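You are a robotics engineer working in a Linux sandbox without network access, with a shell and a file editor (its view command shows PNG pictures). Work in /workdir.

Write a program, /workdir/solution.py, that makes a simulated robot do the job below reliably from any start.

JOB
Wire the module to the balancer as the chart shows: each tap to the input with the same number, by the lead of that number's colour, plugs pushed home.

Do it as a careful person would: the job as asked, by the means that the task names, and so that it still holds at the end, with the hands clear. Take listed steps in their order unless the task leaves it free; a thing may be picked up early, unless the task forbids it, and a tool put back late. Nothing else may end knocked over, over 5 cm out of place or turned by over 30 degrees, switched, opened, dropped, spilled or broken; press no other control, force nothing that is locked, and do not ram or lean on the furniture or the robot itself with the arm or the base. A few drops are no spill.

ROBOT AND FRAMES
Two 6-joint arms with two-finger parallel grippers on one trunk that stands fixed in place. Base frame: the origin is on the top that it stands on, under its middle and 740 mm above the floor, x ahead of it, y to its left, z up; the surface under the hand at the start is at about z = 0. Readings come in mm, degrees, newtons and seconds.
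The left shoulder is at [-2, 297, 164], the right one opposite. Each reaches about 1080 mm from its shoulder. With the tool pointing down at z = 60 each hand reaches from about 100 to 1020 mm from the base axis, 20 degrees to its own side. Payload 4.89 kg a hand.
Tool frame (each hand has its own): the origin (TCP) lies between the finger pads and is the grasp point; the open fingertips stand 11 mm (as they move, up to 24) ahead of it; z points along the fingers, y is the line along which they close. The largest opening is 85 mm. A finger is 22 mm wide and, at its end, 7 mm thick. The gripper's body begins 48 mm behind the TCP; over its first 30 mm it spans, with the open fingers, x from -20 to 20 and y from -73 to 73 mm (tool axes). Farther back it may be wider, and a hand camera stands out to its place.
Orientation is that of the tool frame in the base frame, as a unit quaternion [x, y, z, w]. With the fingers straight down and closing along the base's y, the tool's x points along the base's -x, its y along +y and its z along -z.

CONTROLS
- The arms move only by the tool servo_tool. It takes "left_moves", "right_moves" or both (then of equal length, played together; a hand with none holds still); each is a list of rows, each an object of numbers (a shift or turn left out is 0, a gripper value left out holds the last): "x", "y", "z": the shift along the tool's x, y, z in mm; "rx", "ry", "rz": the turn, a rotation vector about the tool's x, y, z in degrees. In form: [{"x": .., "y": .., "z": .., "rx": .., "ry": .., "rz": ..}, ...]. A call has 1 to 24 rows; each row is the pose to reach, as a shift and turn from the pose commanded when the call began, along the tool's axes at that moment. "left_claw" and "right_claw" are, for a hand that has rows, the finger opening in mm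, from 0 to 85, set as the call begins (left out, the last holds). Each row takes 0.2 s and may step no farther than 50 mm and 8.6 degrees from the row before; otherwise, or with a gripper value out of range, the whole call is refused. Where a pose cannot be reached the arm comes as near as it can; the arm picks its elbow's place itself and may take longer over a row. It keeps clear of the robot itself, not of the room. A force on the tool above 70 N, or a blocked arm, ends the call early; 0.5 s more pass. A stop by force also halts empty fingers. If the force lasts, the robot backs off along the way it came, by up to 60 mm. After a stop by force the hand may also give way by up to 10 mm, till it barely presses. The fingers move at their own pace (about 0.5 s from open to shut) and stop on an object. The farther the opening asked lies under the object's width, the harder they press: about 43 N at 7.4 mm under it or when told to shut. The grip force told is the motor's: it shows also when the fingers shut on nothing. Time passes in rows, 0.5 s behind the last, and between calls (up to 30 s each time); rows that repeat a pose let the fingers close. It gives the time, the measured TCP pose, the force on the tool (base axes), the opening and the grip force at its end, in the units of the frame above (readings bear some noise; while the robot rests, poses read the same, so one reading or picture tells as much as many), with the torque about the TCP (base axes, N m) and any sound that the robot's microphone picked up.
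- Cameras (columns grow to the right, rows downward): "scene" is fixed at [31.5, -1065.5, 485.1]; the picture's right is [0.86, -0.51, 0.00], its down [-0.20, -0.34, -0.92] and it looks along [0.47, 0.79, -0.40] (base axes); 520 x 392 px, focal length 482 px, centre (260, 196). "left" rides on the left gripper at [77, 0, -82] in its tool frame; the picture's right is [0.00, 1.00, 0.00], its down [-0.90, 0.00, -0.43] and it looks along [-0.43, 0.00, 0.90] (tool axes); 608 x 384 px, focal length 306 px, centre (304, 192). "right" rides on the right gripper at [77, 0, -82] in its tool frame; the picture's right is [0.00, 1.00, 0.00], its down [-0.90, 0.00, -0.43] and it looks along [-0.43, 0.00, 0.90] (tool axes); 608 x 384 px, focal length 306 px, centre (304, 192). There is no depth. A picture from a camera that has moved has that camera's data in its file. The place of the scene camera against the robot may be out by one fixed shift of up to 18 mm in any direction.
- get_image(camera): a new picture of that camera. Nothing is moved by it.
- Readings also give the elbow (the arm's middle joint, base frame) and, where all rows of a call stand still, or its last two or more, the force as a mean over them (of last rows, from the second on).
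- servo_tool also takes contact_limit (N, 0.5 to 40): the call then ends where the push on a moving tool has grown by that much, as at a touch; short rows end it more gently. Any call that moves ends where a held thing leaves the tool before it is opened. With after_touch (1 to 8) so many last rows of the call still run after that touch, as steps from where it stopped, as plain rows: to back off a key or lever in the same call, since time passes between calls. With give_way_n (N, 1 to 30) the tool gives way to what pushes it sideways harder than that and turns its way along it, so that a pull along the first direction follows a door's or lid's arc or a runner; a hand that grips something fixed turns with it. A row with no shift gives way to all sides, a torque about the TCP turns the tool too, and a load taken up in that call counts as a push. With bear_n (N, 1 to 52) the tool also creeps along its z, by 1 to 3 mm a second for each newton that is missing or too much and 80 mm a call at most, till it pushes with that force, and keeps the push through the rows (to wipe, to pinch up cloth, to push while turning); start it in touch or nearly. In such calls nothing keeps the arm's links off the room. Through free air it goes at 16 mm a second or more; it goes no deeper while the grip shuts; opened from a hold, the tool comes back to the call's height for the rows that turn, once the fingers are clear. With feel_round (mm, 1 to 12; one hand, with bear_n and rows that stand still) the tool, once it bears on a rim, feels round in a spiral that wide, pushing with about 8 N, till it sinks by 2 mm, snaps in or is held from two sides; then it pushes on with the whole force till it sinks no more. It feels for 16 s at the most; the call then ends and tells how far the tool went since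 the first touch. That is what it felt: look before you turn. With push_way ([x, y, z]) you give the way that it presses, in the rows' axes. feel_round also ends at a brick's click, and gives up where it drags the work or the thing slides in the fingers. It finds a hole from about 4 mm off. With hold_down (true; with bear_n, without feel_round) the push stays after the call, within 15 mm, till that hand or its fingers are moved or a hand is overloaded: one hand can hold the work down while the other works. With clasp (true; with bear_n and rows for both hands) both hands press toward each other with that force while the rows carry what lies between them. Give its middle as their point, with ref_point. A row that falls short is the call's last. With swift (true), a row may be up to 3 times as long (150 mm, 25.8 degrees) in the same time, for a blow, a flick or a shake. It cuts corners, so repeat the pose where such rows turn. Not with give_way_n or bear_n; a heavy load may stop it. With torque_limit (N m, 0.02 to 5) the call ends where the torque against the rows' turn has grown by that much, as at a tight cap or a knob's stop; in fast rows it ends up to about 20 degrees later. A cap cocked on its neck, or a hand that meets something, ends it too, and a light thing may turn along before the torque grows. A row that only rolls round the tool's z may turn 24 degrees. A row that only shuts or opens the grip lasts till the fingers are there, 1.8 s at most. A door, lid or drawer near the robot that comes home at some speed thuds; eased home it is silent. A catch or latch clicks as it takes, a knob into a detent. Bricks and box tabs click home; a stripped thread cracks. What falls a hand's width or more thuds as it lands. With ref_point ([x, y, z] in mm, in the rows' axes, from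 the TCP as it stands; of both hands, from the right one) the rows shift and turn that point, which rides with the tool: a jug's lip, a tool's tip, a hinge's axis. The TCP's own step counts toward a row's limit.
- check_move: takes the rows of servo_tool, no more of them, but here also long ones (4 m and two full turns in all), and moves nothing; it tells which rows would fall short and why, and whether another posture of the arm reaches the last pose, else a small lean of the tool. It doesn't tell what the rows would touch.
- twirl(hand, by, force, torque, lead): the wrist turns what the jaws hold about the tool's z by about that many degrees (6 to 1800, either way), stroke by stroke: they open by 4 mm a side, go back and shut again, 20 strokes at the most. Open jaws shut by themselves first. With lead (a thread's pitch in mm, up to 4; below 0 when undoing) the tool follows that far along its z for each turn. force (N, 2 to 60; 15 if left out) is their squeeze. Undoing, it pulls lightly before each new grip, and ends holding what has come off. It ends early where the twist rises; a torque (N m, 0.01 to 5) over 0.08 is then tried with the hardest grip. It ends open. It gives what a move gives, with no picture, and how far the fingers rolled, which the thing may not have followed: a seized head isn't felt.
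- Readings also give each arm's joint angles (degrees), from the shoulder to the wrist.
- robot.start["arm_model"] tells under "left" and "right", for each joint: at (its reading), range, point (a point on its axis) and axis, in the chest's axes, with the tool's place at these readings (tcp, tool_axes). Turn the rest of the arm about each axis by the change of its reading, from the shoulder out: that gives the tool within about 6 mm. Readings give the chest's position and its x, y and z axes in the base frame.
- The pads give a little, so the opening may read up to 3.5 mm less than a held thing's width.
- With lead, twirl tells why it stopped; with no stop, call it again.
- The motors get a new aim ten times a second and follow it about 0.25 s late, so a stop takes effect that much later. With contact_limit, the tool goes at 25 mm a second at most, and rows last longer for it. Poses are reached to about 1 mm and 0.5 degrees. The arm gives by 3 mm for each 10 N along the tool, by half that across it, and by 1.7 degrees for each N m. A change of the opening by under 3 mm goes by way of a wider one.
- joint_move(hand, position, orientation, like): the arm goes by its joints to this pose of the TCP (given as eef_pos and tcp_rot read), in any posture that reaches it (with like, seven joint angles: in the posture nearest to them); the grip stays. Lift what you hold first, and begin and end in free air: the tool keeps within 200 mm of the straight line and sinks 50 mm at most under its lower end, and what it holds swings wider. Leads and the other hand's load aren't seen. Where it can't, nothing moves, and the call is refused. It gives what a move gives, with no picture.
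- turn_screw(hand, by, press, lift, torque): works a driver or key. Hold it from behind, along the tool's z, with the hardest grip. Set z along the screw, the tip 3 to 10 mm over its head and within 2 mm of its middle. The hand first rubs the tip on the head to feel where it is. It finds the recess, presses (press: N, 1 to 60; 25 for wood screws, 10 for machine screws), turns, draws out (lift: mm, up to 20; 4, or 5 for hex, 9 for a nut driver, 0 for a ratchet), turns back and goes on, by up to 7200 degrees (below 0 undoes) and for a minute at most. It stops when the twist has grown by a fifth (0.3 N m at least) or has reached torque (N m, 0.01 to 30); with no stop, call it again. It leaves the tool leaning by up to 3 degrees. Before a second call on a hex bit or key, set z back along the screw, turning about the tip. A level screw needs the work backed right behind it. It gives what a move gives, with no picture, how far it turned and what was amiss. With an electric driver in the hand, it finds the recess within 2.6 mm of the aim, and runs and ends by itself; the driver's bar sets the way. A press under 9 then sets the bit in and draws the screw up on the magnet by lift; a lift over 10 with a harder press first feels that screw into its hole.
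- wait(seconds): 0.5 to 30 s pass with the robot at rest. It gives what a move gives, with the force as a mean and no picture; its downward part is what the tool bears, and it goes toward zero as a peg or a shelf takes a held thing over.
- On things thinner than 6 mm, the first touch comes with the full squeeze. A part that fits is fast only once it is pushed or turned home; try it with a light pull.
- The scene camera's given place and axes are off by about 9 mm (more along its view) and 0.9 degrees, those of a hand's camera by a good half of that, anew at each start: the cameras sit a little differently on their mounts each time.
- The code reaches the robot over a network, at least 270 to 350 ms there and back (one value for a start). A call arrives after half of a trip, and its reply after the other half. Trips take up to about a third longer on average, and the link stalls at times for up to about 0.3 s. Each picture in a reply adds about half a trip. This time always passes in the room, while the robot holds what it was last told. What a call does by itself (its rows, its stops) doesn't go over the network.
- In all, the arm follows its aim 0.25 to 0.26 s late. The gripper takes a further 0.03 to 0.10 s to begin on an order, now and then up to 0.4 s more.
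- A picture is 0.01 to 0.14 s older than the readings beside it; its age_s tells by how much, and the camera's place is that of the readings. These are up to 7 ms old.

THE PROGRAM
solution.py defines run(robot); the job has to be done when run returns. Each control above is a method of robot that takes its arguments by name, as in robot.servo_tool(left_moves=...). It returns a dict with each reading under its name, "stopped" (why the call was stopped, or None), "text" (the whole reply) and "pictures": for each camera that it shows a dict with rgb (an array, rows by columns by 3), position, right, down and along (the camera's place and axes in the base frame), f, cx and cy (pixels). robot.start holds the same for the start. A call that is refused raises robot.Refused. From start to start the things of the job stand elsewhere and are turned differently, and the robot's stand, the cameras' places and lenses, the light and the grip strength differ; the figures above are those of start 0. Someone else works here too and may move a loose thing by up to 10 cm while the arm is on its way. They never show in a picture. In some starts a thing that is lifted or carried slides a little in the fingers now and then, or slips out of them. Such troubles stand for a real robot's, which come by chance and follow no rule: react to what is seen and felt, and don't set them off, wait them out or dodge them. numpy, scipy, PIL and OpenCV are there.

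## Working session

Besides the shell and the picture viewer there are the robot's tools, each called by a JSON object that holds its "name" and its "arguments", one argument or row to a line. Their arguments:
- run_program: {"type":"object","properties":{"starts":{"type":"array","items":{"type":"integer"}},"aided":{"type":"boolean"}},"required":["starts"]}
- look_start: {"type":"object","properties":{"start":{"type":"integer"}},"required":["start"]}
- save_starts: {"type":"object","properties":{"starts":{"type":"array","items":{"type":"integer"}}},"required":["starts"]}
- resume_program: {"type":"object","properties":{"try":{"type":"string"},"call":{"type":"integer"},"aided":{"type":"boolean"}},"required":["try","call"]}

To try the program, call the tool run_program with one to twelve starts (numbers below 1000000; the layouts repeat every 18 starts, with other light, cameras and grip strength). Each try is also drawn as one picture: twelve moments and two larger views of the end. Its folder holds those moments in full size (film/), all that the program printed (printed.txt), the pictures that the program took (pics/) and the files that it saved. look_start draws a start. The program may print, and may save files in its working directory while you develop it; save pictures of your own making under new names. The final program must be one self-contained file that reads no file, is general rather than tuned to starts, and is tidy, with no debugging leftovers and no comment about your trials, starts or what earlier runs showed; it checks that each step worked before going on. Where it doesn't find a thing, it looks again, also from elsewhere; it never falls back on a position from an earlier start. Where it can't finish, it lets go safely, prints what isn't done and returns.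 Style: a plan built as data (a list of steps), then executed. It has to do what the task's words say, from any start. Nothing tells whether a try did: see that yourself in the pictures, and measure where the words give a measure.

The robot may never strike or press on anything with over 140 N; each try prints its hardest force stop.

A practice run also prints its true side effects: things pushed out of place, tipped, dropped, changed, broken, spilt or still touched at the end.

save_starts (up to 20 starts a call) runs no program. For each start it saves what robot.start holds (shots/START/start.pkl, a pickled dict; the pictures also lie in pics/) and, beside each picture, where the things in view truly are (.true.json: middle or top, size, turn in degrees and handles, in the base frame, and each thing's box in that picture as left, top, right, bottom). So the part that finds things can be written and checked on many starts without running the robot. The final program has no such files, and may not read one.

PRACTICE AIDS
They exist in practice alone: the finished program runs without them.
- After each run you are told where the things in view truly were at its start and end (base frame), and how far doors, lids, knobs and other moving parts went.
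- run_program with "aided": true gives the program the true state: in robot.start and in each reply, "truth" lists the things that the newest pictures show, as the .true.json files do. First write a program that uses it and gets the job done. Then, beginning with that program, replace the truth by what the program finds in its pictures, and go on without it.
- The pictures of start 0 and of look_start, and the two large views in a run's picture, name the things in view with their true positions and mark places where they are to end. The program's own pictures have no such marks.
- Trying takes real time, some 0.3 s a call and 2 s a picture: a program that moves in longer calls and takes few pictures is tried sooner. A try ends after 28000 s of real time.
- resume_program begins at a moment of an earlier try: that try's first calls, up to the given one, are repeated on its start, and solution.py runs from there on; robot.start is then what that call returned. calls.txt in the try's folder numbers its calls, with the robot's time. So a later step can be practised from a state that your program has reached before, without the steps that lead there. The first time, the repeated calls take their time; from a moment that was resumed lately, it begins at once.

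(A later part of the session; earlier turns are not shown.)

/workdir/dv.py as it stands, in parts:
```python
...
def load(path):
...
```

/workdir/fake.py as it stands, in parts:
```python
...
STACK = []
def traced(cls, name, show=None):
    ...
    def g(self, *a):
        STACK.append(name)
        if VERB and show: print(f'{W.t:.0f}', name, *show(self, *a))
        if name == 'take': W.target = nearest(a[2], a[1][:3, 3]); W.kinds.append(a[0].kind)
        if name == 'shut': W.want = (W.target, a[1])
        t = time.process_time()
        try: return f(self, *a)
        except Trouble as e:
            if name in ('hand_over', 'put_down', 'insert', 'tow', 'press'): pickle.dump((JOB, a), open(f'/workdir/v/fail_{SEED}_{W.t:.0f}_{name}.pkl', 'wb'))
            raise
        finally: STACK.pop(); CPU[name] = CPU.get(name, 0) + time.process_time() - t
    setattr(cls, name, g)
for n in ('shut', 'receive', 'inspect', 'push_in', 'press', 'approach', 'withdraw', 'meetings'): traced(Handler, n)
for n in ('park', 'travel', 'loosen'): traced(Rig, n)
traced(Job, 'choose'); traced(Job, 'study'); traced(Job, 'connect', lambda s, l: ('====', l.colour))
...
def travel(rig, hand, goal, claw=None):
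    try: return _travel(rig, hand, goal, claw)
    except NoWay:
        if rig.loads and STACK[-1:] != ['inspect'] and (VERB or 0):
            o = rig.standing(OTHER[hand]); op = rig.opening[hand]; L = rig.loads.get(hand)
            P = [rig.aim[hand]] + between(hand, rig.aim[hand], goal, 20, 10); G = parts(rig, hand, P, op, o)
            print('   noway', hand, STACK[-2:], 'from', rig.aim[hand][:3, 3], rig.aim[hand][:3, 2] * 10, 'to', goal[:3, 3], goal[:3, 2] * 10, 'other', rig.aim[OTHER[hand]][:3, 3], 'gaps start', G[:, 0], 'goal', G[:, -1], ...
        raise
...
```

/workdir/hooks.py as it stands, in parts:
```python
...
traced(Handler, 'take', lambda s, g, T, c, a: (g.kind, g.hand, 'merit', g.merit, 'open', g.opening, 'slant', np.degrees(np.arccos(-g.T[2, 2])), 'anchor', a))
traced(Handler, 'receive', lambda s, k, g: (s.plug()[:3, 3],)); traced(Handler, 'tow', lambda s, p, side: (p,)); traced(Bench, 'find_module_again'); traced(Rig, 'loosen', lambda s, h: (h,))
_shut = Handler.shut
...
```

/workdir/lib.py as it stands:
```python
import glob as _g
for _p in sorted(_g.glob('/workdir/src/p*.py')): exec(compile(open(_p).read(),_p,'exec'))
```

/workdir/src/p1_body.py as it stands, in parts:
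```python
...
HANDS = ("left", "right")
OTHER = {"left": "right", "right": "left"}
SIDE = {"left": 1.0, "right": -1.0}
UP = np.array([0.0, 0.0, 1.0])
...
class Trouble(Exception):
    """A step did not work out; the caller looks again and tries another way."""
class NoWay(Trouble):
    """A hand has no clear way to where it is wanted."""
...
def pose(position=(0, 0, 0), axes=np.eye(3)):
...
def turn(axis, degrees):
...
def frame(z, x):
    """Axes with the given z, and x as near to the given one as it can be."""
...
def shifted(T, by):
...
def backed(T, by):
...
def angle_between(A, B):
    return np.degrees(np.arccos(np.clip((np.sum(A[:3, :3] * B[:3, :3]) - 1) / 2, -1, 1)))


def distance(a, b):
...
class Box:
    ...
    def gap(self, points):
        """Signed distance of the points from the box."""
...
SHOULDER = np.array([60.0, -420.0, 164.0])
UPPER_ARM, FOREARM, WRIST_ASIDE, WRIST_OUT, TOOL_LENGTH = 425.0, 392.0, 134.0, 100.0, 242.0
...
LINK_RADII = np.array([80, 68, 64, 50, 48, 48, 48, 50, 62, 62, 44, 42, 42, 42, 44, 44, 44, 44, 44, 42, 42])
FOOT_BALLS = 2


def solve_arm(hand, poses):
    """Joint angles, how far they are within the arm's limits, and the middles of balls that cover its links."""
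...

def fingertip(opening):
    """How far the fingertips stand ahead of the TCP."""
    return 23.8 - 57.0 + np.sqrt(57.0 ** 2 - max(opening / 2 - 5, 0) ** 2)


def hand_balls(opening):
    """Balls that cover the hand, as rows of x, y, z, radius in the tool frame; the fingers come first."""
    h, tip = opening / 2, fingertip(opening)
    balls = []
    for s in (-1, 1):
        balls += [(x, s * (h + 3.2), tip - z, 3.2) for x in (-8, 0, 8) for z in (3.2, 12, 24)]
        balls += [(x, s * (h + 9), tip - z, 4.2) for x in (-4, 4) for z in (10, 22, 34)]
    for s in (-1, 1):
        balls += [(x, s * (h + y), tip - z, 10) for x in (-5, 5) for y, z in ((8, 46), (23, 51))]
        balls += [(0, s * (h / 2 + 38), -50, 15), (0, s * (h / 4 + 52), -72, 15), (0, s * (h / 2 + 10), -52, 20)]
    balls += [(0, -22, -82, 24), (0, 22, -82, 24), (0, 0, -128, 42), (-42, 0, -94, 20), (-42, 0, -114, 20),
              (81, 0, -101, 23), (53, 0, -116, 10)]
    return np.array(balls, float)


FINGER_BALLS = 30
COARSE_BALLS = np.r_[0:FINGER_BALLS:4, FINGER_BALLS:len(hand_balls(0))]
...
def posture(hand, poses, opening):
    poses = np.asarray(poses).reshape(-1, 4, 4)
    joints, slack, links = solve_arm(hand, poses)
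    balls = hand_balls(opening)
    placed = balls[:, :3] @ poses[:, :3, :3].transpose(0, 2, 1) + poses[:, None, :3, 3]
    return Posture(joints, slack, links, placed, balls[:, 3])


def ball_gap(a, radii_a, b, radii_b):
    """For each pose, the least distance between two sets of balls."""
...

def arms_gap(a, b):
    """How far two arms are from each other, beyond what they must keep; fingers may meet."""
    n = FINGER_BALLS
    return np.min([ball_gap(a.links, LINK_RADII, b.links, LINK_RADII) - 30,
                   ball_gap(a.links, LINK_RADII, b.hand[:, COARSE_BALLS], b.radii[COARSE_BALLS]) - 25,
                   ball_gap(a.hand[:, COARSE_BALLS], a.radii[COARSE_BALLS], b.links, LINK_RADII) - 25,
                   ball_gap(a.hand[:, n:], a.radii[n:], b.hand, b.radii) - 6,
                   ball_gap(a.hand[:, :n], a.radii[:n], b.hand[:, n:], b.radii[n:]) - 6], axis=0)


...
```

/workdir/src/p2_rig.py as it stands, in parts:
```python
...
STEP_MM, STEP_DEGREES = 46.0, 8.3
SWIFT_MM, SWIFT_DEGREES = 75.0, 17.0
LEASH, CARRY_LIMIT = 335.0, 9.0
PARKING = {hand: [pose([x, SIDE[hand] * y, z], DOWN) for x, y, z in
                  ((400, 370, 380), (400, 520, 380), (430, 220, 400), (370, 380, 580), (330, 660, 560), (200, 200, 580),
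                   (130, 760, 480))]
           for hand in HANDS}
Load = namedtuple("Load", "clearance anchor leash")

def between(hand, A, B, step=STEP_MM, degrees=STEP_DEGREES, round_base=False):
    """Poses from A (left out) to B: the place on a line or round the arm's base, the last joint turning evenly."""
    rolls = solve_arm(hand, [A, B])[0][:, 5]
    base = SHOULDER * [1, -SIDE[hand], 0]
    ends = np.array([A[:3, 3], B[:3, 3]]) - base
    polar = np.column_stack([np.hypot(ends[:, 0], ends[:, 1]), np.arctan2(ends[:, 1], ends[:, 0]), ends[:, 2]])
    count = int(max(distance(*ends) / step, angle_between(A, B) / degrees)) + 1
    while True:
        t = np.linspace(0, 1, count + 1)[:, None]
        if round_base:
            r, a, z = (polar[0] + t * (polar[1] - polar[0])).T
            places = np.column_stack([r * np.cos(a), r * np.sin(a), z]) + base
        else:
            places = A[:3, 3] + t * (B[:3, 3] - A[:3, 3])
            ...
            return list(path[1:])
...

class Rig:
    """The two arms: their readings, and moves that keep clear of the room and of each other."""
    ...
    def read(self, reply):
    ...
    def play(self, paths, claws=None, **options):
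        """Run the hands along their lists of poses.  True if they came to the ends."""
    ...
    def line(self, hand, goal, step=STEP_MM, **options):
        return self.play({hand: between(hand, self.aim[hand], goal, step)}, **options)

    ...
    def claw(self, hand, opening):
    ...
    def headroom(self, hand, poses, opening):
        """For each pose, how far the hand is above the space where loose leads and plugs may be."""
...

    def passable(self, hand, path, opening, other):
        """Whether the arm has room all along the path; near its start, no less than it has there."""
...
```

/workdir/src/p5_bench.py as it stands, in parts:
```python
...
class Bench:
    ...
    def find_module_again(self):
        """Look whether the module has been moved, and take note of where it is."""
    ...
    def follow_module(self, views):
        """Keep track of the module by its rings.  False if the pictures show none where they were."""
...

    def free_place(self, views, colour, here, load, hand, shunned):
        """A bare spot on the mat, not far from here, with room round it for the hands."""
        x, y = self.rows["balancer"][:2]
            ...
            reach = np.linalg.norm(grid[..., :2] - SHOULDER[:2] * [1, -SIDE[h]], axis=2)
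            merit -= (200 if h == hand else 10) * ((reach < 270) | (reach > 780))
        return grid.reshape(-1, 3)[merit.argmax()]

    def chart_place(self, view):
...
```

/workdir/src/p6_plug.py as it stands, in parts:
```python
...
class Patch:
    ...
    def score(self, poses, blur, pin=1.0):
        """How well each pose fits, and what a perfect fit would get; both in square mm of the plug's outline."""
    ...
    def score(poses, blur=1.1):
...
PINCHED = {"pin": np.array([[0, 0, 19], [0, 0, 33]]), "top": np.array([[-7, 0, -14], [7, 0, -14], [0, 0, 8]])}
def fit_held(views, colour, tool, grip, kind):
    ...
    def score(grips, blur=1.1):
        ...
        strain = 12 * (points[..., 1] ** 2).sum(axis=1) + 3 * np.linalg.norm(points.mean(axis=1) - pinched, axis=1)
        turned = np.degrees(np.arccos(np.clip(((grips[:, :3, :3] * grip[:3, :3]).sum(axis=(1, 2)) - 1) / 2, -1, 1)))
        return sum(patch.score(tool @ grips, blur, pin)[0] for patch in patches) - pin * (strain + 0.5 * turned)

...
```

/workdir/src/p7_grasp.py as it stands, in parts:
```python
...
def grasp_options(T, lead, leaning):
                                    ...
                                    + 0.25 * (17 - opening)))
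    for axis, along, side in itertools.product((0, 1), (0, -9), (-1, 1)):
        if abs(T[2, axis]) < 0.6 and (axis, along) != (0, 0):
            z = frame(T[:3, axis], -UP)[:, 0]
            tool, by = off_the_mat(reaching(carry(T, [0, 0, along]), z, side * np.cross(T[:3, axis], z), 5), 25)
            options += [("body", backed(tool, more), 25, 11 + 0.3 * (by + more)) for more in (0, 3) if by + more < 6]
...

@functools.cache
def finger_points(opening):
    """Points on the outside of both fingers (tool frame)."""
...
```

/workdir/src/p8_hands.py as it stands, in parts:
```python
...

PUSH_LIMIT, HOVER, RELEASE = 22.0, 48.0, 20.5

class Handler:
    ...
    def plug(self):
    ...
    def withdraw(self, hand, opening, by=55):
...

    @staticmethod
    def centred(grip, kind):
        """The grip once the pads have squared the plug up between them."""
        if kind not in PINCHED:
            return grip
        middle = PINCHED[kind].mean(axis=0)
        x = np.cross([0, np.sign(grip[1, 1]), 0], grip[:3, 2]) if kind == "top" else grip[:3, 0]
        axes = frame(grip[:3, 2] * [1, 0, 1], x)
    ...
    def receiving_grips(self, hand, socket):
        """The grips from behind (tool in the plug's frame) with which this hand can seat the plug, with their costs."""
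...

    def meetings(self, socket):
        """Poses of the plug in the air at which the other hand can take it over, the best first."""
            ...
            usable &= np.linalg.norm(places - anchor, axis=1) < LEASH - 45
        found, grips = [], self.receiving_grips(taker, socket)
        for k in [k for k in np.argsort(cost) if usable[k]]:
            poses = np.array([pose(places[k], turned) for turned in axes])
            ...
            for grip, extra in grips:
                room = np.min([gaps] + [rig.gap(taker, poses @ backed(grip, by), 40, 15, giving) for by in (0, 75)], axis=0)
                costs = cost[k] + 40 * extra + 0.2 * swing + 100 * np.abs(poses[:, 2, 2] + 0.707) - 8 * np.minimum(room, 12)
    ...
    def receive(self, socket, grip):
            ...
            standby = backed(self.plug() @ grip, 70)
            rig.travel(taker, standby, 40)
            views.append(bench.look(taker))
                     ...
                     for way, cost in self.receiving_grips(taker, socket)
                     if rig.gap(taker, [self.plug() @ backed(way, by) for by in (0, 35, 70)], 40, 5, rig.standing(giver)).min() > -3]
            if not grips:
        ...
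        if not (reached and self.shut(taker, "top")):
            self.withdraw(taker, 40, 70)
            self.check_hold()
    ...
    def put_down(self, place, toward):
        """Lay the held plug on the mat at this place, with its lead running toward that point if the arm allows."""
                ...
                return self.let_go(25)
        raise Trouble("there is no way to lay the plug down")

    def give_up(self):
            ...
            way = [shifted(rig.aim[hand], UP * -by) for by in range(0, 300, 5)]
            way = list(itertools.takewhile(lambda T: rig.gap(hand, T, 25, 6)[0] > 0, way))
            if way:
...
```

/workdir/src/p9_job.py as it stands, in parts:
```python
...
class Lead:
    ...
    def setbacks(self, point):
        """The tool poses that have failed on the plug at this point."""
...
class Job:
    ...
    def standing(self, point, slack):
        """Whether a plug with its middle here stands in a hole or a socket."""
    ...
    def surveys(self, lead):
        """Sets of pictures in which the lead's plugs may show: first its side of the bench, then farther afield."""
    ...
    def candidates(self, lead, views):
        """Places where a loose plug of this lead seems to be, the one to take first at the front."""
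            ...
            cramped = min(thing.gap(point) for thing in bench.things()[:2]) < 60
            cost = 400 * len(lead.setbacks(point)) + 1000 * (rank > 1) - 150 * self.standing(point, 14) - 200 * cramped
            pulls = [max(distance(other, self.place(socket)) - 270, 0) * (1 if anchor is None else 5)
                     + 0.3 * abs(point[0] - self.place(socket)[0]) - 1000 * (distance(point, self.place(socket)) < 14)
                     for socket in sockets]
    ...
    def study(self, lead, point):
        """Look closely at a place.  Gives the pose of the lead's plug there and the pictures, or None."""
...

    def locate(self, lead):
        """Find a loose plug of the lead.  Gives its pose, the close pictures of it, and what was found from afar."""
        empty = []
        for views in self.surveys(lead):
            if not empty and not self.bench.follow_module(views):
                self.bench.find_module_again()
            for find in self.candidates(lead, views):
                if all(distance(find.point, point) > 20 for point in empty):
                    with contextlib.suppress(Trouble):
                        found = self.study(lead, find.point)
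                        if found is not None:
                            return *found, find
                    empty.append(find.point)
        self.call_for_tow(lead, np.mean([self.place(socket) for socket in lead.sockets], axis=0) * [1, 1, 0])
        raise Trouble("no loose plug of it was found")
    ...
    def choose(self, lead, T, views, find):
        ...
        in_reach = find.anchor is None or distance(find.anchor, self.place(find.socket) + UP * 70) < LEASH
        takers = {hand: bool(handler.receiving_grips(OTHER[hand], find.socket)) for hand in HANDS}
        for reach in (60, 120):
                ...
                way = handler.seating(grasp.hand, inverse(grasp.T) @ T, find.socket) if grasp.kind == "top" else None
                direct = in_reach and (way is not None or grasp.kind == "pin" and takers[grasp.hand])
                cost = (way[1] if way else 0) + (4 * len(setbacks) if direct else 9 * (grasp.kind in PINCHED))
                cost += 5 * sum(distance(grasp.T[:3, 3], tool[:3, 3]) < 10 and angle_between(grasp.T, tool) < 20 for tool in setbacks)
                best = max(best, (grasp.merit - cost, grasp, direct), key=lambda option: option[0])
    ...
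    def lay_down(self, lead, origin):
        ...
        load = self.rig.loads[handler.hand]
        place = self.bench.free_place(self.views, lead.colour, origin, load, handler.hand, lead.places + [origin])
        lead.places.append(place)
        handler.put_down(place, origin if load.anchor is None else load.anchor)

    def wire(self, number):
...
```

```bash
cd /workdir && python3 - <<'E'
def sub(f,*pairs):
    s=open(f).read()
    for a,b in pairs:
        assert s.count(a)==1,(f,a,s.count(a)); s=s.replace(a,b)
    open(f,'w').write(s)
open('ed.py','w').write('''def sub(f,*pairs):
    f='/workdir/'+f; s=open(f).read()
    for a,b in pairs:
        assert s.count(a)==1,(f,a,s.count(a)); s=s.replace(a,b)
    open(f,'w').write(s)
''')
sub('src/p1_body.py',('''def arms_gap(a, b):
    """How far two arms are from each other, beyond what they must keep; fingers may meet."""
    n = FINGER_BALLS
    return np.min([ball_gap(a.links, LINK_RADII, b.links, LINK_RADII) - 30,
                   ball_gap(a.links, LINK_RADII, b.hand[:, COARSE_BALLS], b.radii[COARSE_BALLS]) - 25,
                   ball_gap(a.hand[:, COARSE_BALLS], a.radii[COARSE_BALLS], b.links, LINK_RADII) - 25,
                   ball_gap(a.hand[:, n:], a.radii[n:], b.hand, b.radii) - 6,
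                   ball_gap(a.hand[:, :n], a.radii[:n], b.hand[:, n:], b.radii[n:]) - 6], axis=0)
''','''def hands_gap(a, b):
    """How far two hands are from each other, beyond what they must keep; fingers may meet."""
    n = FINGER_BALLS
    return np.minimum(ball_gap(a.hand[:, n:], a.radii[n:], b.hand, b.radii),
                      ball_gap(a.hand[:, :n], a.radii[:n], b.hand[:, n:], b.radii[n:])) - 6


def arms_gap(a, b):
    """How far two arms are from each other, beyond what they must keep."""
    return np.min([hands_gap(a, b), ball_gap(a.links, LINK_RADII, b.links, LINK_RADII) - 30,
                   ball_gap(a.links, LINK_RADII, b.hand[:, COARSE_BALLS], b.radii[COARSE_BALLS]) - 25,
                   ball_gap(a.hand[:, COARSE_BALLS], a.radii[COARSE_BALLS], b.links, LINK_RADII) - 25], axis=0)
'''))
sub('src/p5_bench.py',('''    def free_place(self, views, colour, here, load, hand, shunned):
        """A bare spot on the mat, not far from here, with room round it for the hands."""''','''    def free_places(self, views, colour, here, load, hand, shunned):
        """Bare spots on the mat, not far from here, with room round them for the hands; the best first."""'''),
('''            merit -= (200 if h == hand else 10) * ((reach < 270) | (reach > 780))
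        return grid.reshape(-1, 3)[merit.argmax()]
''','''            merit -= (200 if h == hand else 40) * (reach < 280) + (200 if h == hand else 10) * (reach > 780)
        for _ in range(12):
            place = grid.reshape(-1, 3)[merit.argmax()]
            merit[np.linalg.norm(grid - place, axis=2) < 45] = -np.inf
            yield place
'''))
sub('src/p7_grasp.py',('''    for axis, along, side in itertools.product((0, 1), (0, -9), (-1, 1)):
        if abs(T[2, axis]) < 0.6 and (axis, along) != (0, 0):
            z = frame(T[:3, axis], -UP)[:, 0]
''','''    for axis, along, side, lean in itertools.product((0, 1), (0, -9), (-1, 1), (0, -30, 30)):
        if abs(T[2, axis]) < 0.6 and (axis, along) != (0, 0):
            z = turn(T[:3, axis], lean) @ frame(T[:3, axis], -UP)[:, 0]
'''))
sub('src/p8_hands.py',("PUSH_LIMIT, HOVER, RELEASE = 22.0, 48.0, 20.5","PUSH_LIMIT, HOVER, RELEASE, WELCOME = 22.0, 48.0, 20.5, 30.0"),
('''    def meetings(self, socket):''','''    @staticmethod
    def fitting(grips, giver, tool, T, spare):
        """Those of the receiving grips that leave the two hands this much room while the giver holds the plug at T."""
        giving = posture(giver, tool, 22)
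        return [(grip, cost) for grip, cost in grips if hands_gap(giving, posture(OTHER[giver], T @ grip, WELCOME))[0] > spare]

    def meetings(self, socket):'''),
('''        found, grips = [], self.receiving_grips(taker, socket)
        for k in [k for k in np.argsort(cost) if usable[k]]:''','''        found, grips = [], self.fitting(self.receiving_grips(taker, socket), giver, rig.at[giver], self.plug(), 0)
        for k in [k for k in np.argsort(cost) if usable[k] and grips]:'''),
("backed(grip, by), 40, 15, giving)","backed(grip, by), WELCOME, 15, giving)"),
("rig.travel(taker, standby, 40)","rig.travel(taker, standby, WELCOME)"),
("for by in (0, 35, 70)], 40, 5,","for by in (0, 35, 70)], WELCOME, 5,"),
("self.withdraw(taker, 40, 70)","self.withdraw(taker, WELCOME, 70)"),
('''        raise Trouble("there is no way to lay the plug down")''','''        raise NoWay("there is no way to lay the plug down")'''),
("lambda T: rig.gap(hand, T, 25, 6)[0] > 0, way))","lambda T: rig.gap(hand, T, 25, 6, rig.standing(OTHER[hand]))[0] > 0, way))"))
sub('src/p9_job.py',('''    def locate(self, lead):
        """Find a loose plug of the lead.  Gives its pose, the close pictures of it, and what was found from afar."""
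        empty = []
        for views in self.surveys(lead):
            if not empty and not self.bench.follow_module(views):
                self.bench.find_module_again()
            for find in self.candidates(lead, views):
                if all(distance(find.point, point) > 20 for point in empty):
                    with contextlib.suppress(Trouble):
                        found = self.study(lead, find.point)
                        if found is not None:
                            return *found, find
                    empty.append(find.point)
''','''    def finds(self, lead):
        """Places worth a close look, survey after survey; a plug that is known to be stuck comes last."""
        seen, stuck = [], []
        for count, views in enumerate(self.surveys(lead)):
            if count == 0 and not self.bench.follow_module(views):
                self.bench.find_module_again()
            for find in self.candidates(lead, views):
                if all(distance(find.point, point) > 20 for point in seen):
                    seen.append(find.point)
                    if lead.stuck is not None and distance(find.point, lead.stuck) < 40:
                        stuck.append(find)
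                    else:
                        yield find
        yield from stuck

    def locate(self, lead):
        """Find a loose plug of the lead.  Gives its pose, the close pictures of it, and what was found from afar."""
        for find in self.finds(lead):
            with contextlib.suppress(Trouble):
                found = self.study(lead, find.point)
                if found is not None:
                    return *found, find
'''),
('''            cost = 400 * len(lead.setbacks(point)) + 1000 * (rank > 1) - 150 * self.standing(point, 14) - 200 * cramped
''','''            cost = 400 * len(lead.setbacks(point)) + 1000 * (rank > 1) - 150 * self.standing(point, 14) - 200 * cramped
            cost -= 300 * (rank < len(lead.hints))
'''),
('''        takers = {hand: bool(handler.receiving_grips(OTHER[hand], find.socket)) for hand in HANDS}''',
 '''        takers = {hand: handler.receiving_grips(OTHER[hand], find.socket) for hand in HANDS}'''),
('''                direct = in_reach and (way is not None or grasp.kind == "pin" and takers[grasp.hand])
                cost = (way[1] if way else 0) + (4 * len(setbacks) if direct else 9 * (grasp.kind in PINCHED))
                cost += 5 * sum(''','''                passable = grasp.kind == "pin" and handler.fitting(takers[grasp.hand], grasp.hand, grasp.T, T, 2)
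                direct = in_reach and bool(way or passable)
                cost = (way[1] if way else 0) + (3 * len(setbacks) if direct else 9 * (grasp.kind in PINCHED))
                cost += 3 * sum('''),
('''        place = self.bench.free_place(self.views, lead.colour, origin, load, handler.hand, lead.places + [origin])
        lead.places.append(place)
        handler.put_down(place, origin if load.anchor is None else load.anchor)
''','''        for place in self.bench.free_places(self.views, lead.colour, origin, load, handler.hand, lead.places + [origin]):
            with contextlib.suppress(NoWay):
                handler.put_down(place, origin if load.anchor is None else load.anchor)
                lead.places.append(place)
                lead.hints = [place + UP * 4]
                return
        raise Trouble("there is no place to lay the plug down")
'''))
sub('fake.py',("if name in ('hand_over', 'put_down', 'insert', 'tow', 'press')","if name in ('hand_over', 'insert', 'tow', 'press')"))
E
rm v/fail*; (timeout 570 python3 fake.py 0 4 8 10 12 14 16 18 20 22 24 > v/fa.txt 2>&1 &  timeout 570 python3 fake.py 5 6 9 11 13 15 17 19 21 23 25 > v/fb.txt 2>&1; wait); cat v/fa.txt v/fb.txt | grep -v "All eight\|shut to 0" | uniq -c | sed "s/{'travel.*//" | cut -c5-200
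```

```text
  1 --- seed 0 [ 276. -199.]
  1 seed 0: ok 16 t 1574 pics 182 cpu 35 {'top': 4, 'pin': 14, 'lead': 2, 'body': 2} {} 
  1 --- seed 4 [274. 200.]
  1 seed 4: ok 16 t 1560 pics 172 cpu 42 {'top': 3, 'lead': 3, 'pin': 13, 'body': 1} {} 
  1 --- seed 8 [275. 195.]
  1 wire lead 1: the right hand finds no clear way
  1 seed 8: ok 16 t 1626 pics 184 cpu 116 {'top': 5, 'pin': 12, 'lead': 4, 'body': 2} {} 
  1 --- seed 10 [ 275. -117.]
  1 seed 10: ok 16 t 1475 pics 167 cpu 33 {'top': 3, 'pin': 13, 'lead': 3} {} 
  1 --- seed 12 [275. 179.]
  1 seed 12: ok 16 t 1575 pics 174 cpu 46 {'top': 3, 'lead': 3, 'pin': 13, 'body': 1} {} 
  1 --- seed 14 [225. -56.]
  1 seed 14: ok 16 t 1436 pics 165 cpu 29 {'pin': 13, 'lead': 2, 'top': 4} {} 
  1 --- seed 16 [275. -28.]
  1 seed 16: ok 16 t 1328 pics 155 cpu 25 {'top': 4, 'pin': 12, 'lead': 1} {} 
  1 --- seed 18 [275.  87.]
  1 seed 18: ok 16 t 1499 pics 177 cpu 40 {'top': 3, 'pin': 14, 'lead': 1, 'body': 3} {} 
  1 --- seed 20 [275. -16.]
  1 wire lead 7: its plug cannot be taken where it lies
  1 seed 20: ok 16 t 1590 pics 181 cpu 52 {'top': 4, 'lead': 1, 'pin': 13, 'body': 2} {} 
  1 --- seed 22 [ 275. -120.]
  2 wire lead 2: its plug cannot be taken where it lies
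  1 wire lead 2: the right hand finds no clear way
  1 seed 22: ok 16 t 1718 pics 206 cpu 34 {'pin': 13, 'lead': 2, 'top': 6, 'body': 3} {} 
  1 --- seed 24 [225. -38.]
  1 wire lead 8: its plug cannot be taken where it lies
  1 seed 24: ok 16 t 1457 pics 167 cpu 50 {'top': 4, 'pin': 12, 'lead': 1, 'body': 1} {} 
```

```bash
cd /workdir && cat v/fb.txt | cut -c1-250; ls v/fail*; (timeout 300 python3 -u fake.py -v 5 > v/fa.txt 2>&1 &  timeout 300 python3 -u fake.py -v 8 > v/fb.txt 2>&1; wait); tail -20 v/fa.txt | cut -c1-250; grep -B4 -A3 noway v/fb.txt | cut -c1-250 | head -50; tail -1 v/fb.txt
```

```text
v/fail_22_584_insert.pkl
989 connect ==== green
1006 take pin right 1.6 [ 359. -204.    6.] [466. -47. 116.]
1015 hand_over
1033 insert Socket(box='balancer', number=5)
1061 connect ==== blue
1074 take top left 3.3 [ 261. -344.   40.] None
1086 insert Socket(box='module', number=6)
1122 connect ==== blue
1139 take pin right 2.7 [ 521. -368.    7.] [466. -78. 116.]
1148 hand_over
1172 insert Socket(box='balancer', number=6)
1198 connect ==== white
1216 take pin left -2.1 [ 204. -323.    7.] None
1226 hand_over
1250 insert Socket(box='balancer', number=7)
1273 connect ==== white
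1286 take top right 4.7 [ 503. -304.   39.] [ 276. -109.   71.]
1296 insert Socket(box='module', number=7)
All eight leads are wired.
seed 5: ok 16 t 1462 pics 170 cpu 36 {'top': 4, 'pin': 12, 'body': 1, 'lead': 3} {} {'travel': 12, 'study': 14, 'choose': 7, 'insert': 5, 'connect': 34}
seed 8: ok 16 t 1626 pics 184 cpu 121 {'top': 5, 'pin': 12, 'lead': 4, 'body': 2} {} {'travel': 81, 'park': 78, 'study': 12, 'choose': 8, 'take': 4, 'inspect': 7, 'insert': 9, 'connect': 120}
```

```bash
cd /workdir && python3 - <<'E'
from ed import sub
sub('fake.py',("        finally: STACK.pop();","""        finally:
            if name in ('park', 'travel') and time.process_time() - t > 2.5:
                r = JOB.rig; print(f'{W.t:.0f} slow', STACK[-3:], a[0], round(time.process_time() - t), [(r.aim[h][:3, 3], (r.aim[h][:3, 2] * 10)) for h in HANDS]); pickle.dump((JOB, a), open(f'/workdir/v/fail_{SEED}_{W.t:.0f}_{name}.pkl', 'wb'))
            STACK.pop();"""))
E
(timeout 400 python3 -u fake.py 6 9 11 13 15 17 19 21 23 25 > v/fa.txt 2>&1 &  timeout 400 python3 -u fake.py 8 22 26 27 28 29 30 31 > v/fb.txt 2>&1; wait);  cat v/fa.txt v/fb.txt | grep -v "All eight\|shut to 0" | uniq -c | sed "s/{'travel.*//;s/array//g" | cut -c5-200
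```

```text
  1 --- seed 6 [ 276. -100.]
  1 seed 6: ok 16 t 1475 pics 175 cpu 28 {'pin': 13, 'lead': 2, 'top': 4, 'body': 2} {} 
  1 --- seed 9 [225. -85.]
  1 1336 slow ['connect', 'study', 'travel'] left 3 [(([  38., -211.,   86.]), ([ 2.,  3., -9.])), (([ 130., -760.,  480.]), ([ -0.,  -0., -10.]))]
  1 seed 9: ok 16 t 1584 pics 179 cpu 46 {'top': 3, 'pin': 14, 'body': 2, 'lead': 2} {} 
  1 --- seed 11 [225.  -0.]
  1 669 slow ['connect', 'study', 'travel'] left 5 [(([ 208., -264.,  102.]), ([-3., -3., -9.])), (([ 526., -237.,  294.]), ([ -2.,  -2., -10.]))]
  2 669 slow ['study', 'travel', 'park'] right 3 [(([ 208., -264.,  102.]), ([-3., -3., -9.])), (([ 526., -237.,  294.]), ([ -2.,  -2., -10.]))]
  1 669 slow ['connect', 'study', 'travel'] left 7 [(([ 208., -264.,  102.]), ([-3., -3., -9.])), (([ 526., -237.,  294.]), ([ -2.,  -2., -10.]))]
  1 672 slow ['connect', 'study', 'travel'] left 4 [(([ 208., -264.,  102.]), ([-3., -3., -9.])), (([ 200., -200.,  580.]), ([ -0.,  -0., -10.]))]
  1 672 slow ['connect', 'study', 'travel'] left 6 [(([ 208., -264.,  102.]), ([-3., -3., -9.])), (([ 200., -200.,  580.]), ([ -0.,  -0., -10.]))]
  2 675 slow ['connect', 'study', 'travel'] left 4 [(([ 199., -367.,   98.]), ([-7.,  0., -7.])), (([ 200., -200.,  580.]), ([ -0.,  -0., -10.]))]
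  1 675 slow ['connect', 'study', 'travel'] left 3 [(([ 199., -367.,   98.]), ([-7.,  0., -7.])), (([ 200., -200.,  580.]), ([ -0.,  -0., -10.]))]
  1 854 slow ['connect', 'study', 'travel'] left 3 [(([ 206., -268.,  103.]), ([-4.,  0., -9.])), (([ 200., -200.,  580.]), ([  0.,  -0., -10.]))]
  1 854 slow ['connect', 'study', 'travel'] left 5 [(([ 206., -268.,  103.]), ([-4.,  0., -9.])), (([ 200., -200.,  580.]), ([  0.,  -0., -10.]))]
  1 854 slow ['connect', 'study', 'travel'] left 3 [(([ 206., -268.,  103.]), ([-4.,  0., -9.])), (([ 200., -200.,  580.]), ([  0.,  -0., -10.]))]
  1 1176 slow ['connect', 'study', 'travel'] left 3 [(([ 253., -316.,  119.]), ([ -3.,   0., -10.])), (([ 200., -200.,  580.]), ([  0.,  -0., -10.]))]
  1 wire lead 8: its plug cannot be taken where it lies
  1 seed 11: ok 16 t 1492 pics 178 cpu 88 {'top': 5, 'pin': 12, 'lead': 2, 'body': 2} {} 
  1 --- seed 13 [275. 142.]
  1 seed 13: ok 16 t 1584 pics 182 cpu 38 {'top': 4, 'lead': 4, 'pin': 12, 'body': 2} {} 
  1 --- seed 15 [275. 126.]
  1 seed 15: ok 16 t 1649 pics 192 cpu 36 {'top': 5, 'pin': 14, 'body': 3, 'lead': 2} {} 
  1 --- seed 17 [ 275. -136.]
  1 seed 17: ok 16 t 1616 pics 191 cpu 35 {'top': 3, 'pin': 13, 'body': 2, 'lead': 5} {} 
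  1 --- seed 19 [275. 170.]
  1 seed 19: ok 16 t 1327 pics 158 cpu 30 {'top': 5, 'pin': 11, 'body': 2} {} 
  1 --- seed 21 [225.  42.]
  1 108 slow ['study', 'travel', 'park'] left 3 [(([283., 620., 525.]), ([  1.,  -2., -10.])), (([ 98., 251., 103.]), ([ 0.,  4., -9.]))]
  1 108 slow ['connect', 'study', 'travel'] right 6 [(([283., 620., 525.]), ([  1.,  -2., -10.])), (([ 98., 251., 103.]), ([ 0.,  4., -9.]))]
  1 108 slow ['connect', 'study', 'travel'] right 4 [(([283., 620., 525.]), ([  1.,  -2., -10.])), (([ 98., 251., 103.]), ([ 0.,  4., -9.]))]
  1 114 slow ['connect', 'study', 'travel'] right 4 [(([330., 660., 560.]), ([  0.,  -0., -10.])), (([ 58., 220., 150.]), ([-1.,  3., -9.]))]
  1 115 slow ['connect', 'study', 'travel'] right 4 [(([330., 660., 560.]), ([ -0.,   0., -10.])), (([ 58., 220., 150.]), ([-1.,  3., -9.]))]
  1 125 slow ['connect', 'study', 'travel'] right 3 [(([330., 660., 560.]), ([ -0.,   0., -10.])), (([ 37., 231.,  68.]), ([  1.,   1., -10.]))]
  1 126 slow ['connect', 'study', 'travel'] right 3 [(([330., 660., 560.]), ([  0.,  -0., -10.])), (([ 37., 231.,  68.]), ([  1.,   1., -10.]))]
  1 127 slow ['connect', 'study', 'travel'] right 3 [(([330., 660., 560.]), ([ -0.,   0., -10.])), (([ 37., 231.,  68.]), ([  1.,   1., -10.]))]
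  1 129 slow ['study', 'travel', 'park'] left 3 [(([330., 660., 560.]), ([  0.,  -0., -10.])), (([ 37., 231.,  68.]), ([  1.,   1., -10.]))]
  1 129 slow ['connect', 'study', 'travel'] right 6 [(([330., 660., 560.]), ([  0.,  -0., -10.])), (([ 37., 231.,  68.]), ([  1.,   1., -10.]))]
  1 130 slow ['connect', 'study', 'travel'] right 4 [(([330., 660., 560.]), ([ -0.,   0., -10.])), (([ 37., 231.,  68.]), ([  1.,   1., -10.]))]
  1 130 slow ['connect', 'study', 'travel'] right 3 [(([330., 660., 560.]), ([ -0.,   0., -10.])), (([ 37., 231.,  68.]), ([  1.,   1., -10.]))]
  1 298 slow ['connect', 'study', 'travel'] right 3 [(([200., 200., 580.]), ([ -0.,  -0., -10.])), (([225., 292.,  88.]), ([ -1.,   2., -10.]))]
  3 299 slow ['connect', 'study', 'travel'] right 3 [(([200., 200., 580.]), ([  0.,   0., -10.])), (([225., 292.,  88.]), ([ -1.,   2., -10.]))]
  2 300 slow ['connect', 'study', 'travel'] right 3 [(([200., 200., 580.]), ([ -0.,  -0., -10.])), (([225., 292.,  88.]), ([ -1.,   2., -10.]))]
  1 301 slow ['connect', 'study', 'travel'] right 3 [(([200., 200., 580.]), ([  0.,   0., -10.])), (([225., 292.,  88.]), ([ -1.,   2., -10.]))]
  1 835 slow ['connect', 'study', 'travel'] left 4 [(([ 223., -297.,   90.]), ([  0.,   0., -10.])), (([ 200., -200.,  580.]), ([  0.,   0., -10.]))]
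  1 --- seed 8 [275. 195.]
  1 wire lead 1: the right hand finds no clear way
  1 667 slow ['connect', 'park'] right 7 [(([200., 200., 580.]), ([ -0.,  -0., -10.])), (([274., 391., 106.]), ([ 3., -3., -9.]))]
  1 667 slow ['connect', 'travel', 'park'] right 6 [(([200., 200., 580.]), ([ -0.,  -0., -10.])), (([274., 391., 106.]), ([ 3., -3., -9.]))]
  1 667 slow ['connect', 'travel', 'park'] right 7 [(([200., 200., 580.]), ([ -0.,  -0., -10.])), (([274., 391., 106.]), ([ 3., -3., -9.]))]
  1 667 slow ['connect', 'travel'] left 15 [(([200., 200., 580.]), ([ -0.,  -0., -10.])), (([274., 391., 106.]), ([ 3., -3., -9.]))]
  2 667 slow ['connect', 'travel', 'park'] right 7 [(([200., 200., 580.]), ([ -0.,  -0., -10.])), (([274., 391., 106.]), ([ 3., -3., -9.]))]
  1 667 slow ['connect', 'travel'] left 16 [(([200., 200., 580.]), ([ -0.,  -0., -10.])), (([274., 391., 106.]), ([ 3., -3., -9.]))]
  1 667 slow ['connect', 'park'] right 7 [(([200., 200., 580.]), ([ -0.,  -0., -10.])), (([274., 391., 106.]), ([ 3., -3., -9.]))]
  1 667 slow ['connect', 'travel', 'park'] right 8 [(([200., 200., 580.]), ([ -0.,  -0., -10.])), (([274., 391., 106.]), ([ 3., -3., -9.]))]
  1 670 slow ['connect', 'travel'] left 8 [(([399., 255., 283.]), ([-4.,  0., -9.])), (([274., 391., 106.]), ([ 3., -3., -9.]))]
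  1 673 slow ['connect', 'travel', 'park'] right 7 [(([399., 255., 283.]), ([-4.,  0., -9.])), (([290., 400., 112.]), ([ 4., -2., -9.]))]
  1 678 slow ['connect', 'travel', 'park'] right 6 [(([377., 178., 283.]), ([-4.,  1., -9.])), (([297., 405., 103.]), ([ 4., -3., -9.]))]
  1 678 slow ['connect', 'travel'] left 14 [(([377., 178., 283.]), ([-4.,  1., -9.])), (([297., 405., 103.]), ([ 4., -3., -9.]))]
  2 678 slow ['connect', 'travel', 'park'] right 7 [(([377., 178., 283.]), ([-4.,  1., -9.])), (([297., 405., 103.]), ([ 4., -3., -9.]))]
  1 678 slow ['connect', 'travel'] left 14 [(([377., 178., 283.]), ([-4.,  1., -9.])), (([297., 405., 103.]), ([ 4., -3., -9.]))]
  1 seed 8: ok 16 t 1626 pics 184 cpu 126 {'top': 5, 'pin': 12, 'lead': 4, 'body': 2} {} 
  1 --- seed 22 [ 275. -120.]
  2 wire lead 2: its plug cannot be taken where it lies
  1 wire lead 2: the right hand finds no clear way
  1 seed 22: ok 16 t 1718 pics 206 cpu 35 {'pin': 13, 'lead': 2, 'top': 6, 'body': 3} {} 
  1 --- seed 26 [ 275. -106.]
  2 884 slow ['connect', 'study', 'travel'] left 4 [(([ 124., -220.,  102.]), ([ 3., -3., -9.])), (([ 130., -760.,  480.]), ([  0.,   0., -10.]))]
  3 884 slow ['connect', 'study', 'travel'] left 5 [(([ 124., -220.,  102.]), ([ 3., -3., -9.])), (([ 130., -760.,  480.]), ([  0.,   0., -10.]))]
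  2 884 slow ['study', 'travel', 'park'] right 3 [(([ 124., -220.,  102.]), ([ 3., -3., -9.])), (([ 130., -760.,  480.]), ([  0.,   0., -10.]))]
  1 884 slow ['connect', 'study', 'travel'] left 7 [(([ 124., -220.,  102.]), ([ 3., -3., -9.])), (([ 130., -760.,  480.]), ([  0.,   0., -10.]))]
  1 888 slow ['study', 'travel', 'park'] right 3 [(([ 107., -199.,   93.]), ([ 2., -3., -9.])), (([ 330., -660.,  560.]), ([ -0.,  -0., -10.]))]
  1 888 slow ['connect', 'study', 'travel'] left 7 [(([ 107., -199.,   93.]), ([ 2., -3., -9.])), (([ 330., -660.,  560.]), ([ -0.,  -0., -10.]))]
  2 888 slow ['study', 'travel', 'park'] right 3 [(([ 107., -199.,   93.]), ([ 2., -3., -9.])), (([ 330., -660.,  560.]), ([ -0.,  -0., -10.]))]
  1 888 slow ['connect', 'study', 'travel'] left 7 [(([ 107., -199.,   93.]), ([ 2., -3., -9.])), (([ 330., -660.,  560.]), ([ -0.,  -0., -10.]))]
  1 seed 26: ok 16 t 1527 pics 172 cpu 75 {'top': 3, 'pin': 13, 'lead': 4} {} 
  1 --- seed 27 [225. -74.]
  1 wire lead 8: its plug cannot be taken where it lies
  1 seed 27: ok 16 t 1541 pics 190 cpu 44 {'top': 7, 'pin': 13, 'body': 1, 'lead': 2} {} 
  1 --- seed 28 [275. 154.]
  1 1202 slow ['connect', 'study', 'travel'] left 3 [(([ 124., -157.,   74.]), ([  0.,  -0., -10.])), (([ 130., -760.,  480.]), ([  0.,  -0., -10.]))]
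  1 seed 28: ok 16 t 1550 pics 172 cpu 39 {'top': 3, 'lead': 2, 'pin': 13, 'body': 2} {} 
  1 --- seed 29 [275.   3.]
  1 seed 29: ok 16 t 1387 pics 160 cpu 33 {'top': 4, 'pin': 12, 'body': 1, 'lead': 1} {} 
  1 --- seed 30 [225. -28.]
  1 wire lead 2: its plug cannot be taken where it lies
  1 803 slow ['connect', 'study', 'travel'] left 6 [(([ 237., -376.,   97.]), ([-4.,  0., -9.])), (([ 534., -288.,  289.]), ([ -3.,   0., -10.]))]
  1 803 slow ['study', 'travel', 'park'] right 3 [(([ 237., -376.,   97.]), ([-4.,  0., -9.])), (([ 534., -288.,  289.]), ([ -3.,   0., -10.]))]
  1 803 slow ['study', 'travel', 'park'] right 4 [(([ 237., -376.,   97.]), ([-4.,  0., -9.])), (([ 534., -288.,  289.]), ([ -3.,   0., -10.]))]
  1 803 slow ['connect', 'study', 'travel'] left 8 [(([ 237., -376.,   97.]), ([-4.,  0., -9.])), (([ 534., -288.,  289.]), ([ -3.,   0., -10.]))]
```

```bash
cd /workdir && cp -r src src_v2 && python3 - <<'E'
from ed import sub
sub('src/p1_body.py',('''def fingertip(opening):''','''def place_tool(hand, joints):
    """The poses of the tool at these joint angles."""
    q1, q2, q3, q4, q5, q6 = np.radians(joints).T[..., None]
    out = np.hstack([np.cos(q1), np.sin(q1), 0 * q1])
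    aside = np.cross(UP, out)
    n = np.cos(q4 - q2 - q3) * out + np.sin(q4 - q2 - q3) * UP
    z = np.cos(q5) * aside + np.sin(q5) * np.cross(aside, n)
    x = -np.cos(q6) * n - np.sin(q6) * np.cross(z, n)
    end = sum(length * (np.sin(q) * out + np.cos(q) * UP) for length, q in ((UPPER_ARM, q2), (FOREARM, q2 + q3)))
    p = SHOULDER + end + WRIST_OUT * n + WRIST_ASIDE * aside + TOOL_LENGTH * z
    x, z, p = (v * [1, -SIDE[hand], 1] for v in (x, z, p))
    poses = np.tile(np.eye(4), (len(p), 1, 1))
    poses[:, :3] = np.stack([x, np.cross(z, x), z, p], axis=2)
    return poses


def fingertip(opening):'''),
('''def hand_balls(opening):''','''@functools.cache
def hand_balls(opening):'''),
("    balls = hand_balls(opening)\n","    balls = hand_balls(round(opening))\n"),
('''    return np.degrees(np.arccos(np.clip((np.sum(A[:3, :3] * B[:3, :3]) - 1) / 2, -1, 1)))''',
 '''    return np.degrees(np.arccos(np.clip((np.sum(A[..., :3, :3] * B[..., :3, :3], axis=(-2, -1)) - 1) / 2, -1, 1)))'''),
("FOOT_BALLS = 2\n","FOOT_BALLS = 2\nJOINT_SWEEP = np.array([10.0, 10.0, 7.0, 5.0, 4.5, 2.0])\n"))
sub('src/p6_plug.py',('''        turned = np.degrees(np.arccos(np.clip(((grips[:, :3, :3] * grip[:3, :3]).sum(axis=(1, 2)) - 1) / 2, -1, 1)))
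        return sum(patch.score(tool @ grips, blur, pin)[0] for patch in patches) - pin * (strain + 0.5 * turned)''',
'''        strain += 0.5 * angle_between(grips, grip)
        return sum(patch.score(tool @ grips, blur, pin)[0] for patch in patches) - pin * strain'''))
s=open('src/p2_rig.py').read()
a=s.index('def between('); b=s.index('class Rig:')
s=s[:a]+'''def straight(A, B, step=STEP_MM):
    """Poses on the straight line from A (left out) to B."""
    count = int(max(distance(A[:3, 3], B[:3, 3]) / step, angle_between(A, B) / STEP_DEGREES)) + 1
    swing = Rotation.from_matrix(A[:3, :3].T @ B[:3, :3]).as_rotvec()
    return [pose(A[:3, 3] + t * (B[:3, 3] - A[:3, 3]), A[:3, :3] @ Rotation.from_rotvec(t * swing).as_matrix())
            for t in np.arange(1, count + 1) / count]


def sweep(a, b):
    """Roughly how far the hand moves between two sets of joint angles."""
    return np.linalg.norm((a - b) * JOINT_SWEEP, axis=-1)


def joint_line(a, b, step=22.0):
    return np.linspace(a, b, int(sweep(a, b) / step) + 2)[1:]


def joint_path(hand, a, b, step, degrees):
    """Poses of the tool, at most so far apart, as the joints turn evenly from a (left out) to b."""
    poses = place_tool(hand, np.linspace(a, b, 21))
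    longest = max(np.linalg.norm(np.diff(poses[:, :3, 3], axis=0), axis=1).max() / step,
                  angle_between(poses[1:], poses[:-1]).max() / degrees)
    return list(place_tool(hand, np.linspace(a, b, int(20 * longest) + 2)[1:]))


def explore(start, goal, allowed, patience, random):
    """Joint angles that lead from start to goal in allowed lines, found by growing a tree from each; or None."""
    trees = [[[start]], [[goal]]]
    for count in range(patience):
        branches, own = {}, count % 2
        target = trees[own][random.integers(len(trees[own]))][-1]
        target = target + random.normal(size=6) * random.choice([25, 60, 130, 260]) / JOINT_SWEEP
        for k in (own, 1 - own):
            branch = trees[k][sweep(np.array([branch[-1] for branch in trees[k]]), target).argmin()]
            line = joint_line(branch[-1], target)
            free = np.cumprod(allowed(line)).sum()
            if free == len(line) or free > 2:
                target = line[-1] if free == len(line) else line[free - 2]
                branches[k] = branch + [target]
                trees[k].append(branches[k])
            if k not in branches:
                break
        else:
            if free == len(line):
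                stops = branches[0] + branches[1][-2::-1]
                kept = [0]
                while kept[-1] < len(stops) - 1:
                    kept.append(next(k for k in range(len(stops) - 1, 0, -1)
                                     if k == kept[-1] + 1 or allowed(joint_line(stops[kept[-1]], stops[k])).all()))
                return [stops[k] for k in kept]
    return None


'''+s[b:]
s=s.replace("between(hand, self.aim[hand], goal, step)}","straight(self.aim[hand], goal, step)}")
a=s.index('    def passable(')
s=s[:a]+'''    def corridor(self, hand, goal, opening):
        """A test of joint angles on the way to the goal: clear of all things, above the loose leads except at
        the ends, and within reach of a held lead's other end."""
        other, load = self.standing(OTHER[hand]), self.loads.get(hand, Load(0.0, None, 0.0))
        ends = np.array([self.aim[hand], goal])
        end_joints, end_headroom = solve_arm(hand, ends)[0], self.headroom(hand, ends, opening)
        cramped = min(self.gap(hand, ends[0], opening, -2, other)[0] - 1.5, 0)

        def allowed(joints):
            poses, away = place_tool(hand, joints), sweep(joints[:, None], end_joints)
            good = self.gap(hand, poses, opening, np.minimum(0.1 * away.min(axis=1) - 2, 8), other) >= cramped * (away[:, 0] < 200)
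            aside = np.linalg.norm(poses[:, None, :2, 3] - ends[:, :2, 3], axis=2)
            good &= self.headroom(hand, poses, opening) > np.minimum((end_headroom + 1.5 * aside - 12).min(axis=1), load.clearance - 6)
            if load.anchor is not None:
                leash = max(load.leash, distance(ends[0, :3, 3], load.anchor) + 15)
                good &= np.linalg.norm(poses[:, :3, 3] - load.anchor, axis=1) < leash
            return good

        return allowed

    def route(self, hand, goal, opening, patience):
        """A clear path to the goal: up, across and down if that will do, or else any that can be found."""
        allowed, clearance = self.corridor(hand, goal, opening), self.loads[hand].clearance if hand in self.loads else 0
        first, last = solve_arm(hand, [self.aim[hand], goal])[0]
        if not allowed(last[None])[0] or distance(place_tool(hand, last[None])[0], goal) > 0.1:
            return None
        ends = []
        for T in (self.aim[hand], goal):
            raised = [shifted(T, UP * by) for by in range(0, 260, 10)]
            ends.append(raised[np.argmax(self.headroom(hand, raised, opening) > clearance + 2)])
        top = max(T[2, 3] for T in ends)
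        for way in [ends] + [[shifted(T, UP * (top + rise - T[2, 3])) for T in ends] for rise in (0, 30, 80)]:
            stops = [first, *solve_arm(hand, way)[0], last]
            if allowed(np.vstack([joint_line(a, b) for a, b in itertools.pairwise(stops)])).all():
                break
        else:
            stops = explore(first, last, allowed, patience, self.random)
        if stops is None:
            return None
        steps = (STEP_MM, STEP_DEGREES) if hand in self.loads else (SWIFT_MM, SWIFT_DEGREES)
        legs = [joint_path(hand, a, b, *steps) for a, b in itertools.pairwise(stops) if sweep(a, b) > 0.01] or [[goal]]
        return [T for leg in legs for T in leg + leg[-1:] * (hand not in self.loads)]

    def go(self, hand, goal, patience, claw=None):
        """Go to the goal if there is a route: swiftly with an empty hand, feeling for a caught lead with a full one."""
        early = claw is not None and claw < self.opening[hand] + 2
        path = self.route(hand, goal, claw if early else self.opening[hand], patience)
        if path is None:
            return False
        manner = {"contact_limit": CARRY_LIMIT} if hand in self.loads else {"swift": True}
        arrived = self.play({hand: path}, {hand: claw} if early else None, **manner)
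        if self.stopped:
            raise Trouble(f"the {hand} hand was stopped on its way")
        if arrived and claw is not None and not early:
            self.claw(hand, claw)
        return arrived

    def travel(self, hand, goal, claw=None):
        """Take the hand to the goal; the other hand, if it is empty, makes way."""
        other = OTHER[hand]
        fixed = self.standing(other) if other in self.loads else None
        if self.gap(hand, goal, self.opening[hand] if claw is None else claw, -2, fixed)[0] > 0:
            for patience in (0, 100, 250):
                if patience > 100 and not self.loads:
                    self.park(hand, [self.aim[other]])
                if patience and fixed is None:
                    line = joint_line(*solve_arm(hand, [self.aim[hand], goal])[0], 120)
                    self.park(other, [*place_tool(hand, line), shifted(goal, UP * 80)])
                if self.go(hand, goal, patience, claw):
                    return
        raise NoWay(f"the {hand} hand finds no clear way")

    def park(self, hand, wanted):
        """Take an empty hand well away from the poses that are wanted for the other one."""
        other = posture(OTHER[hand], wanted, 85)
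        places = [self.aim[hand]] + [T for T in PARKING[hand] if self.gap(hand, T, 85)[0] > 0]
        merit = np.array([min(arms_gap(posture(hand, T, 85), other).min(), 120)
                          - 0.04 * distance(T[:3, 3], self.aim[hand][:3, 3]) for T in places])
        for k in itertools.takewhile(lambda k: k > 0, np.argsort(-merit)[:4]):
            if self.go(hand, places[k], 80):
                return
'''
open('src/p2_rig.py','w').write(s)
sub('fake.py',("P = [rig.aim[hand]] + between(hand, rig.aim[hand], goal, 20, 10)","P = [rig.aim[hand]] + straight(rig.aim[hand], goal, 20)"),("('park', 'travel', 'loosen')","('park', 'travel')"))
sub('hooks.py',("; traced(Rig, 'loosen', lambda s, h: (h,))",""))
E
grep -n "between(" src/*.py | grep -v angle_between; python3 - <<'E'
from dv import *
r=np.random.default_rng(0)
for h in HANDS:
    q=r.uniform([-60,-10,30,0,30,-170],[60,60,120,150,150,170],(500,6)); P=place_tool(h,q); q2,sl,_=solve_arm(h,P); print(np.mean(np.abs(q-q2).max(1)<1e-6), np.abs(np.linalg.det(P)-1).max())
E
(timeout 300 python3 -u fake.py 9 11 21 30 > v/fa.txt 2>&1 &  timeout 300 python3 -u fake.py 8 22 26 28 > v/fb.txt 2>&1; wait);  cat v/fa.txt v/fb.txt | grep -v "All eight\|shut to 0" | uniq -c | sed "s/{'travel.*//;s/array//g" | cut -c5-200 | head -60
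```

```text
1.0 1.1102230246251565e-15
1.0 1.1102230246251565e-15
  1 --- seed 9 [225. -85.]
  1 seed 9: ok 16 t 1725 pics 184 cpu 33 {'top': 3, 'pin': 14, 'body': 2, 'lead': 3} {} 
  1 --- seed 11 [225.  -0.]
  1 wire lead 8: its plug cannot be taken where it lies
  1 seed 11: ok 16 t 1593 pics 175 cpu 34 {'top': 5, 'pin': 11, 'lead': 2, 'body': 2} {} 
  1 --- seed 21 [225.  42.]
  1 seed 21: ok 16 t 1754 pics 182 cpu 39 {'top': 5, 'pin': 13, 'lead': 4} {} 
  1 --- seed 30 [225. -28.]
  1 seed 30: ok 16 t 1650 pics 175 cpu 30 {'pin': 12, 'lead': 4, 'top': 4, 'body': 1} {} 
  1 --- seed 8 [275. 195.]
  1 seed 8: ok 16 t 1601 pics 170 cpu 30 {'top': 5, 'pin': 12, 'lead': 3} {} 
  1 --- seed 22 [ 275. -120.]
  2 wire lead 2: its plug cannot be taken where it lies
  1 seed 22: ok 16 t 1758 pics 194 cpu 32 {'pin': 12, 'lead': 2, 'top': 6, 'body': 2} {} 
  1 --- seed 26 [ 275. -106.]
  1 seed 26: ok 16 t 1684 pics 177 cpu 32 {'top': 3, 'lead': 5, 'pin': 13} {} 
  1 --- seed 28 [275. 154.]
  1 seed 28: ok 16 t 1775 pics 187 cpu 36 {'top': 3, 'lead': 6, 'pin': 13, 'body': 1} {} 
```

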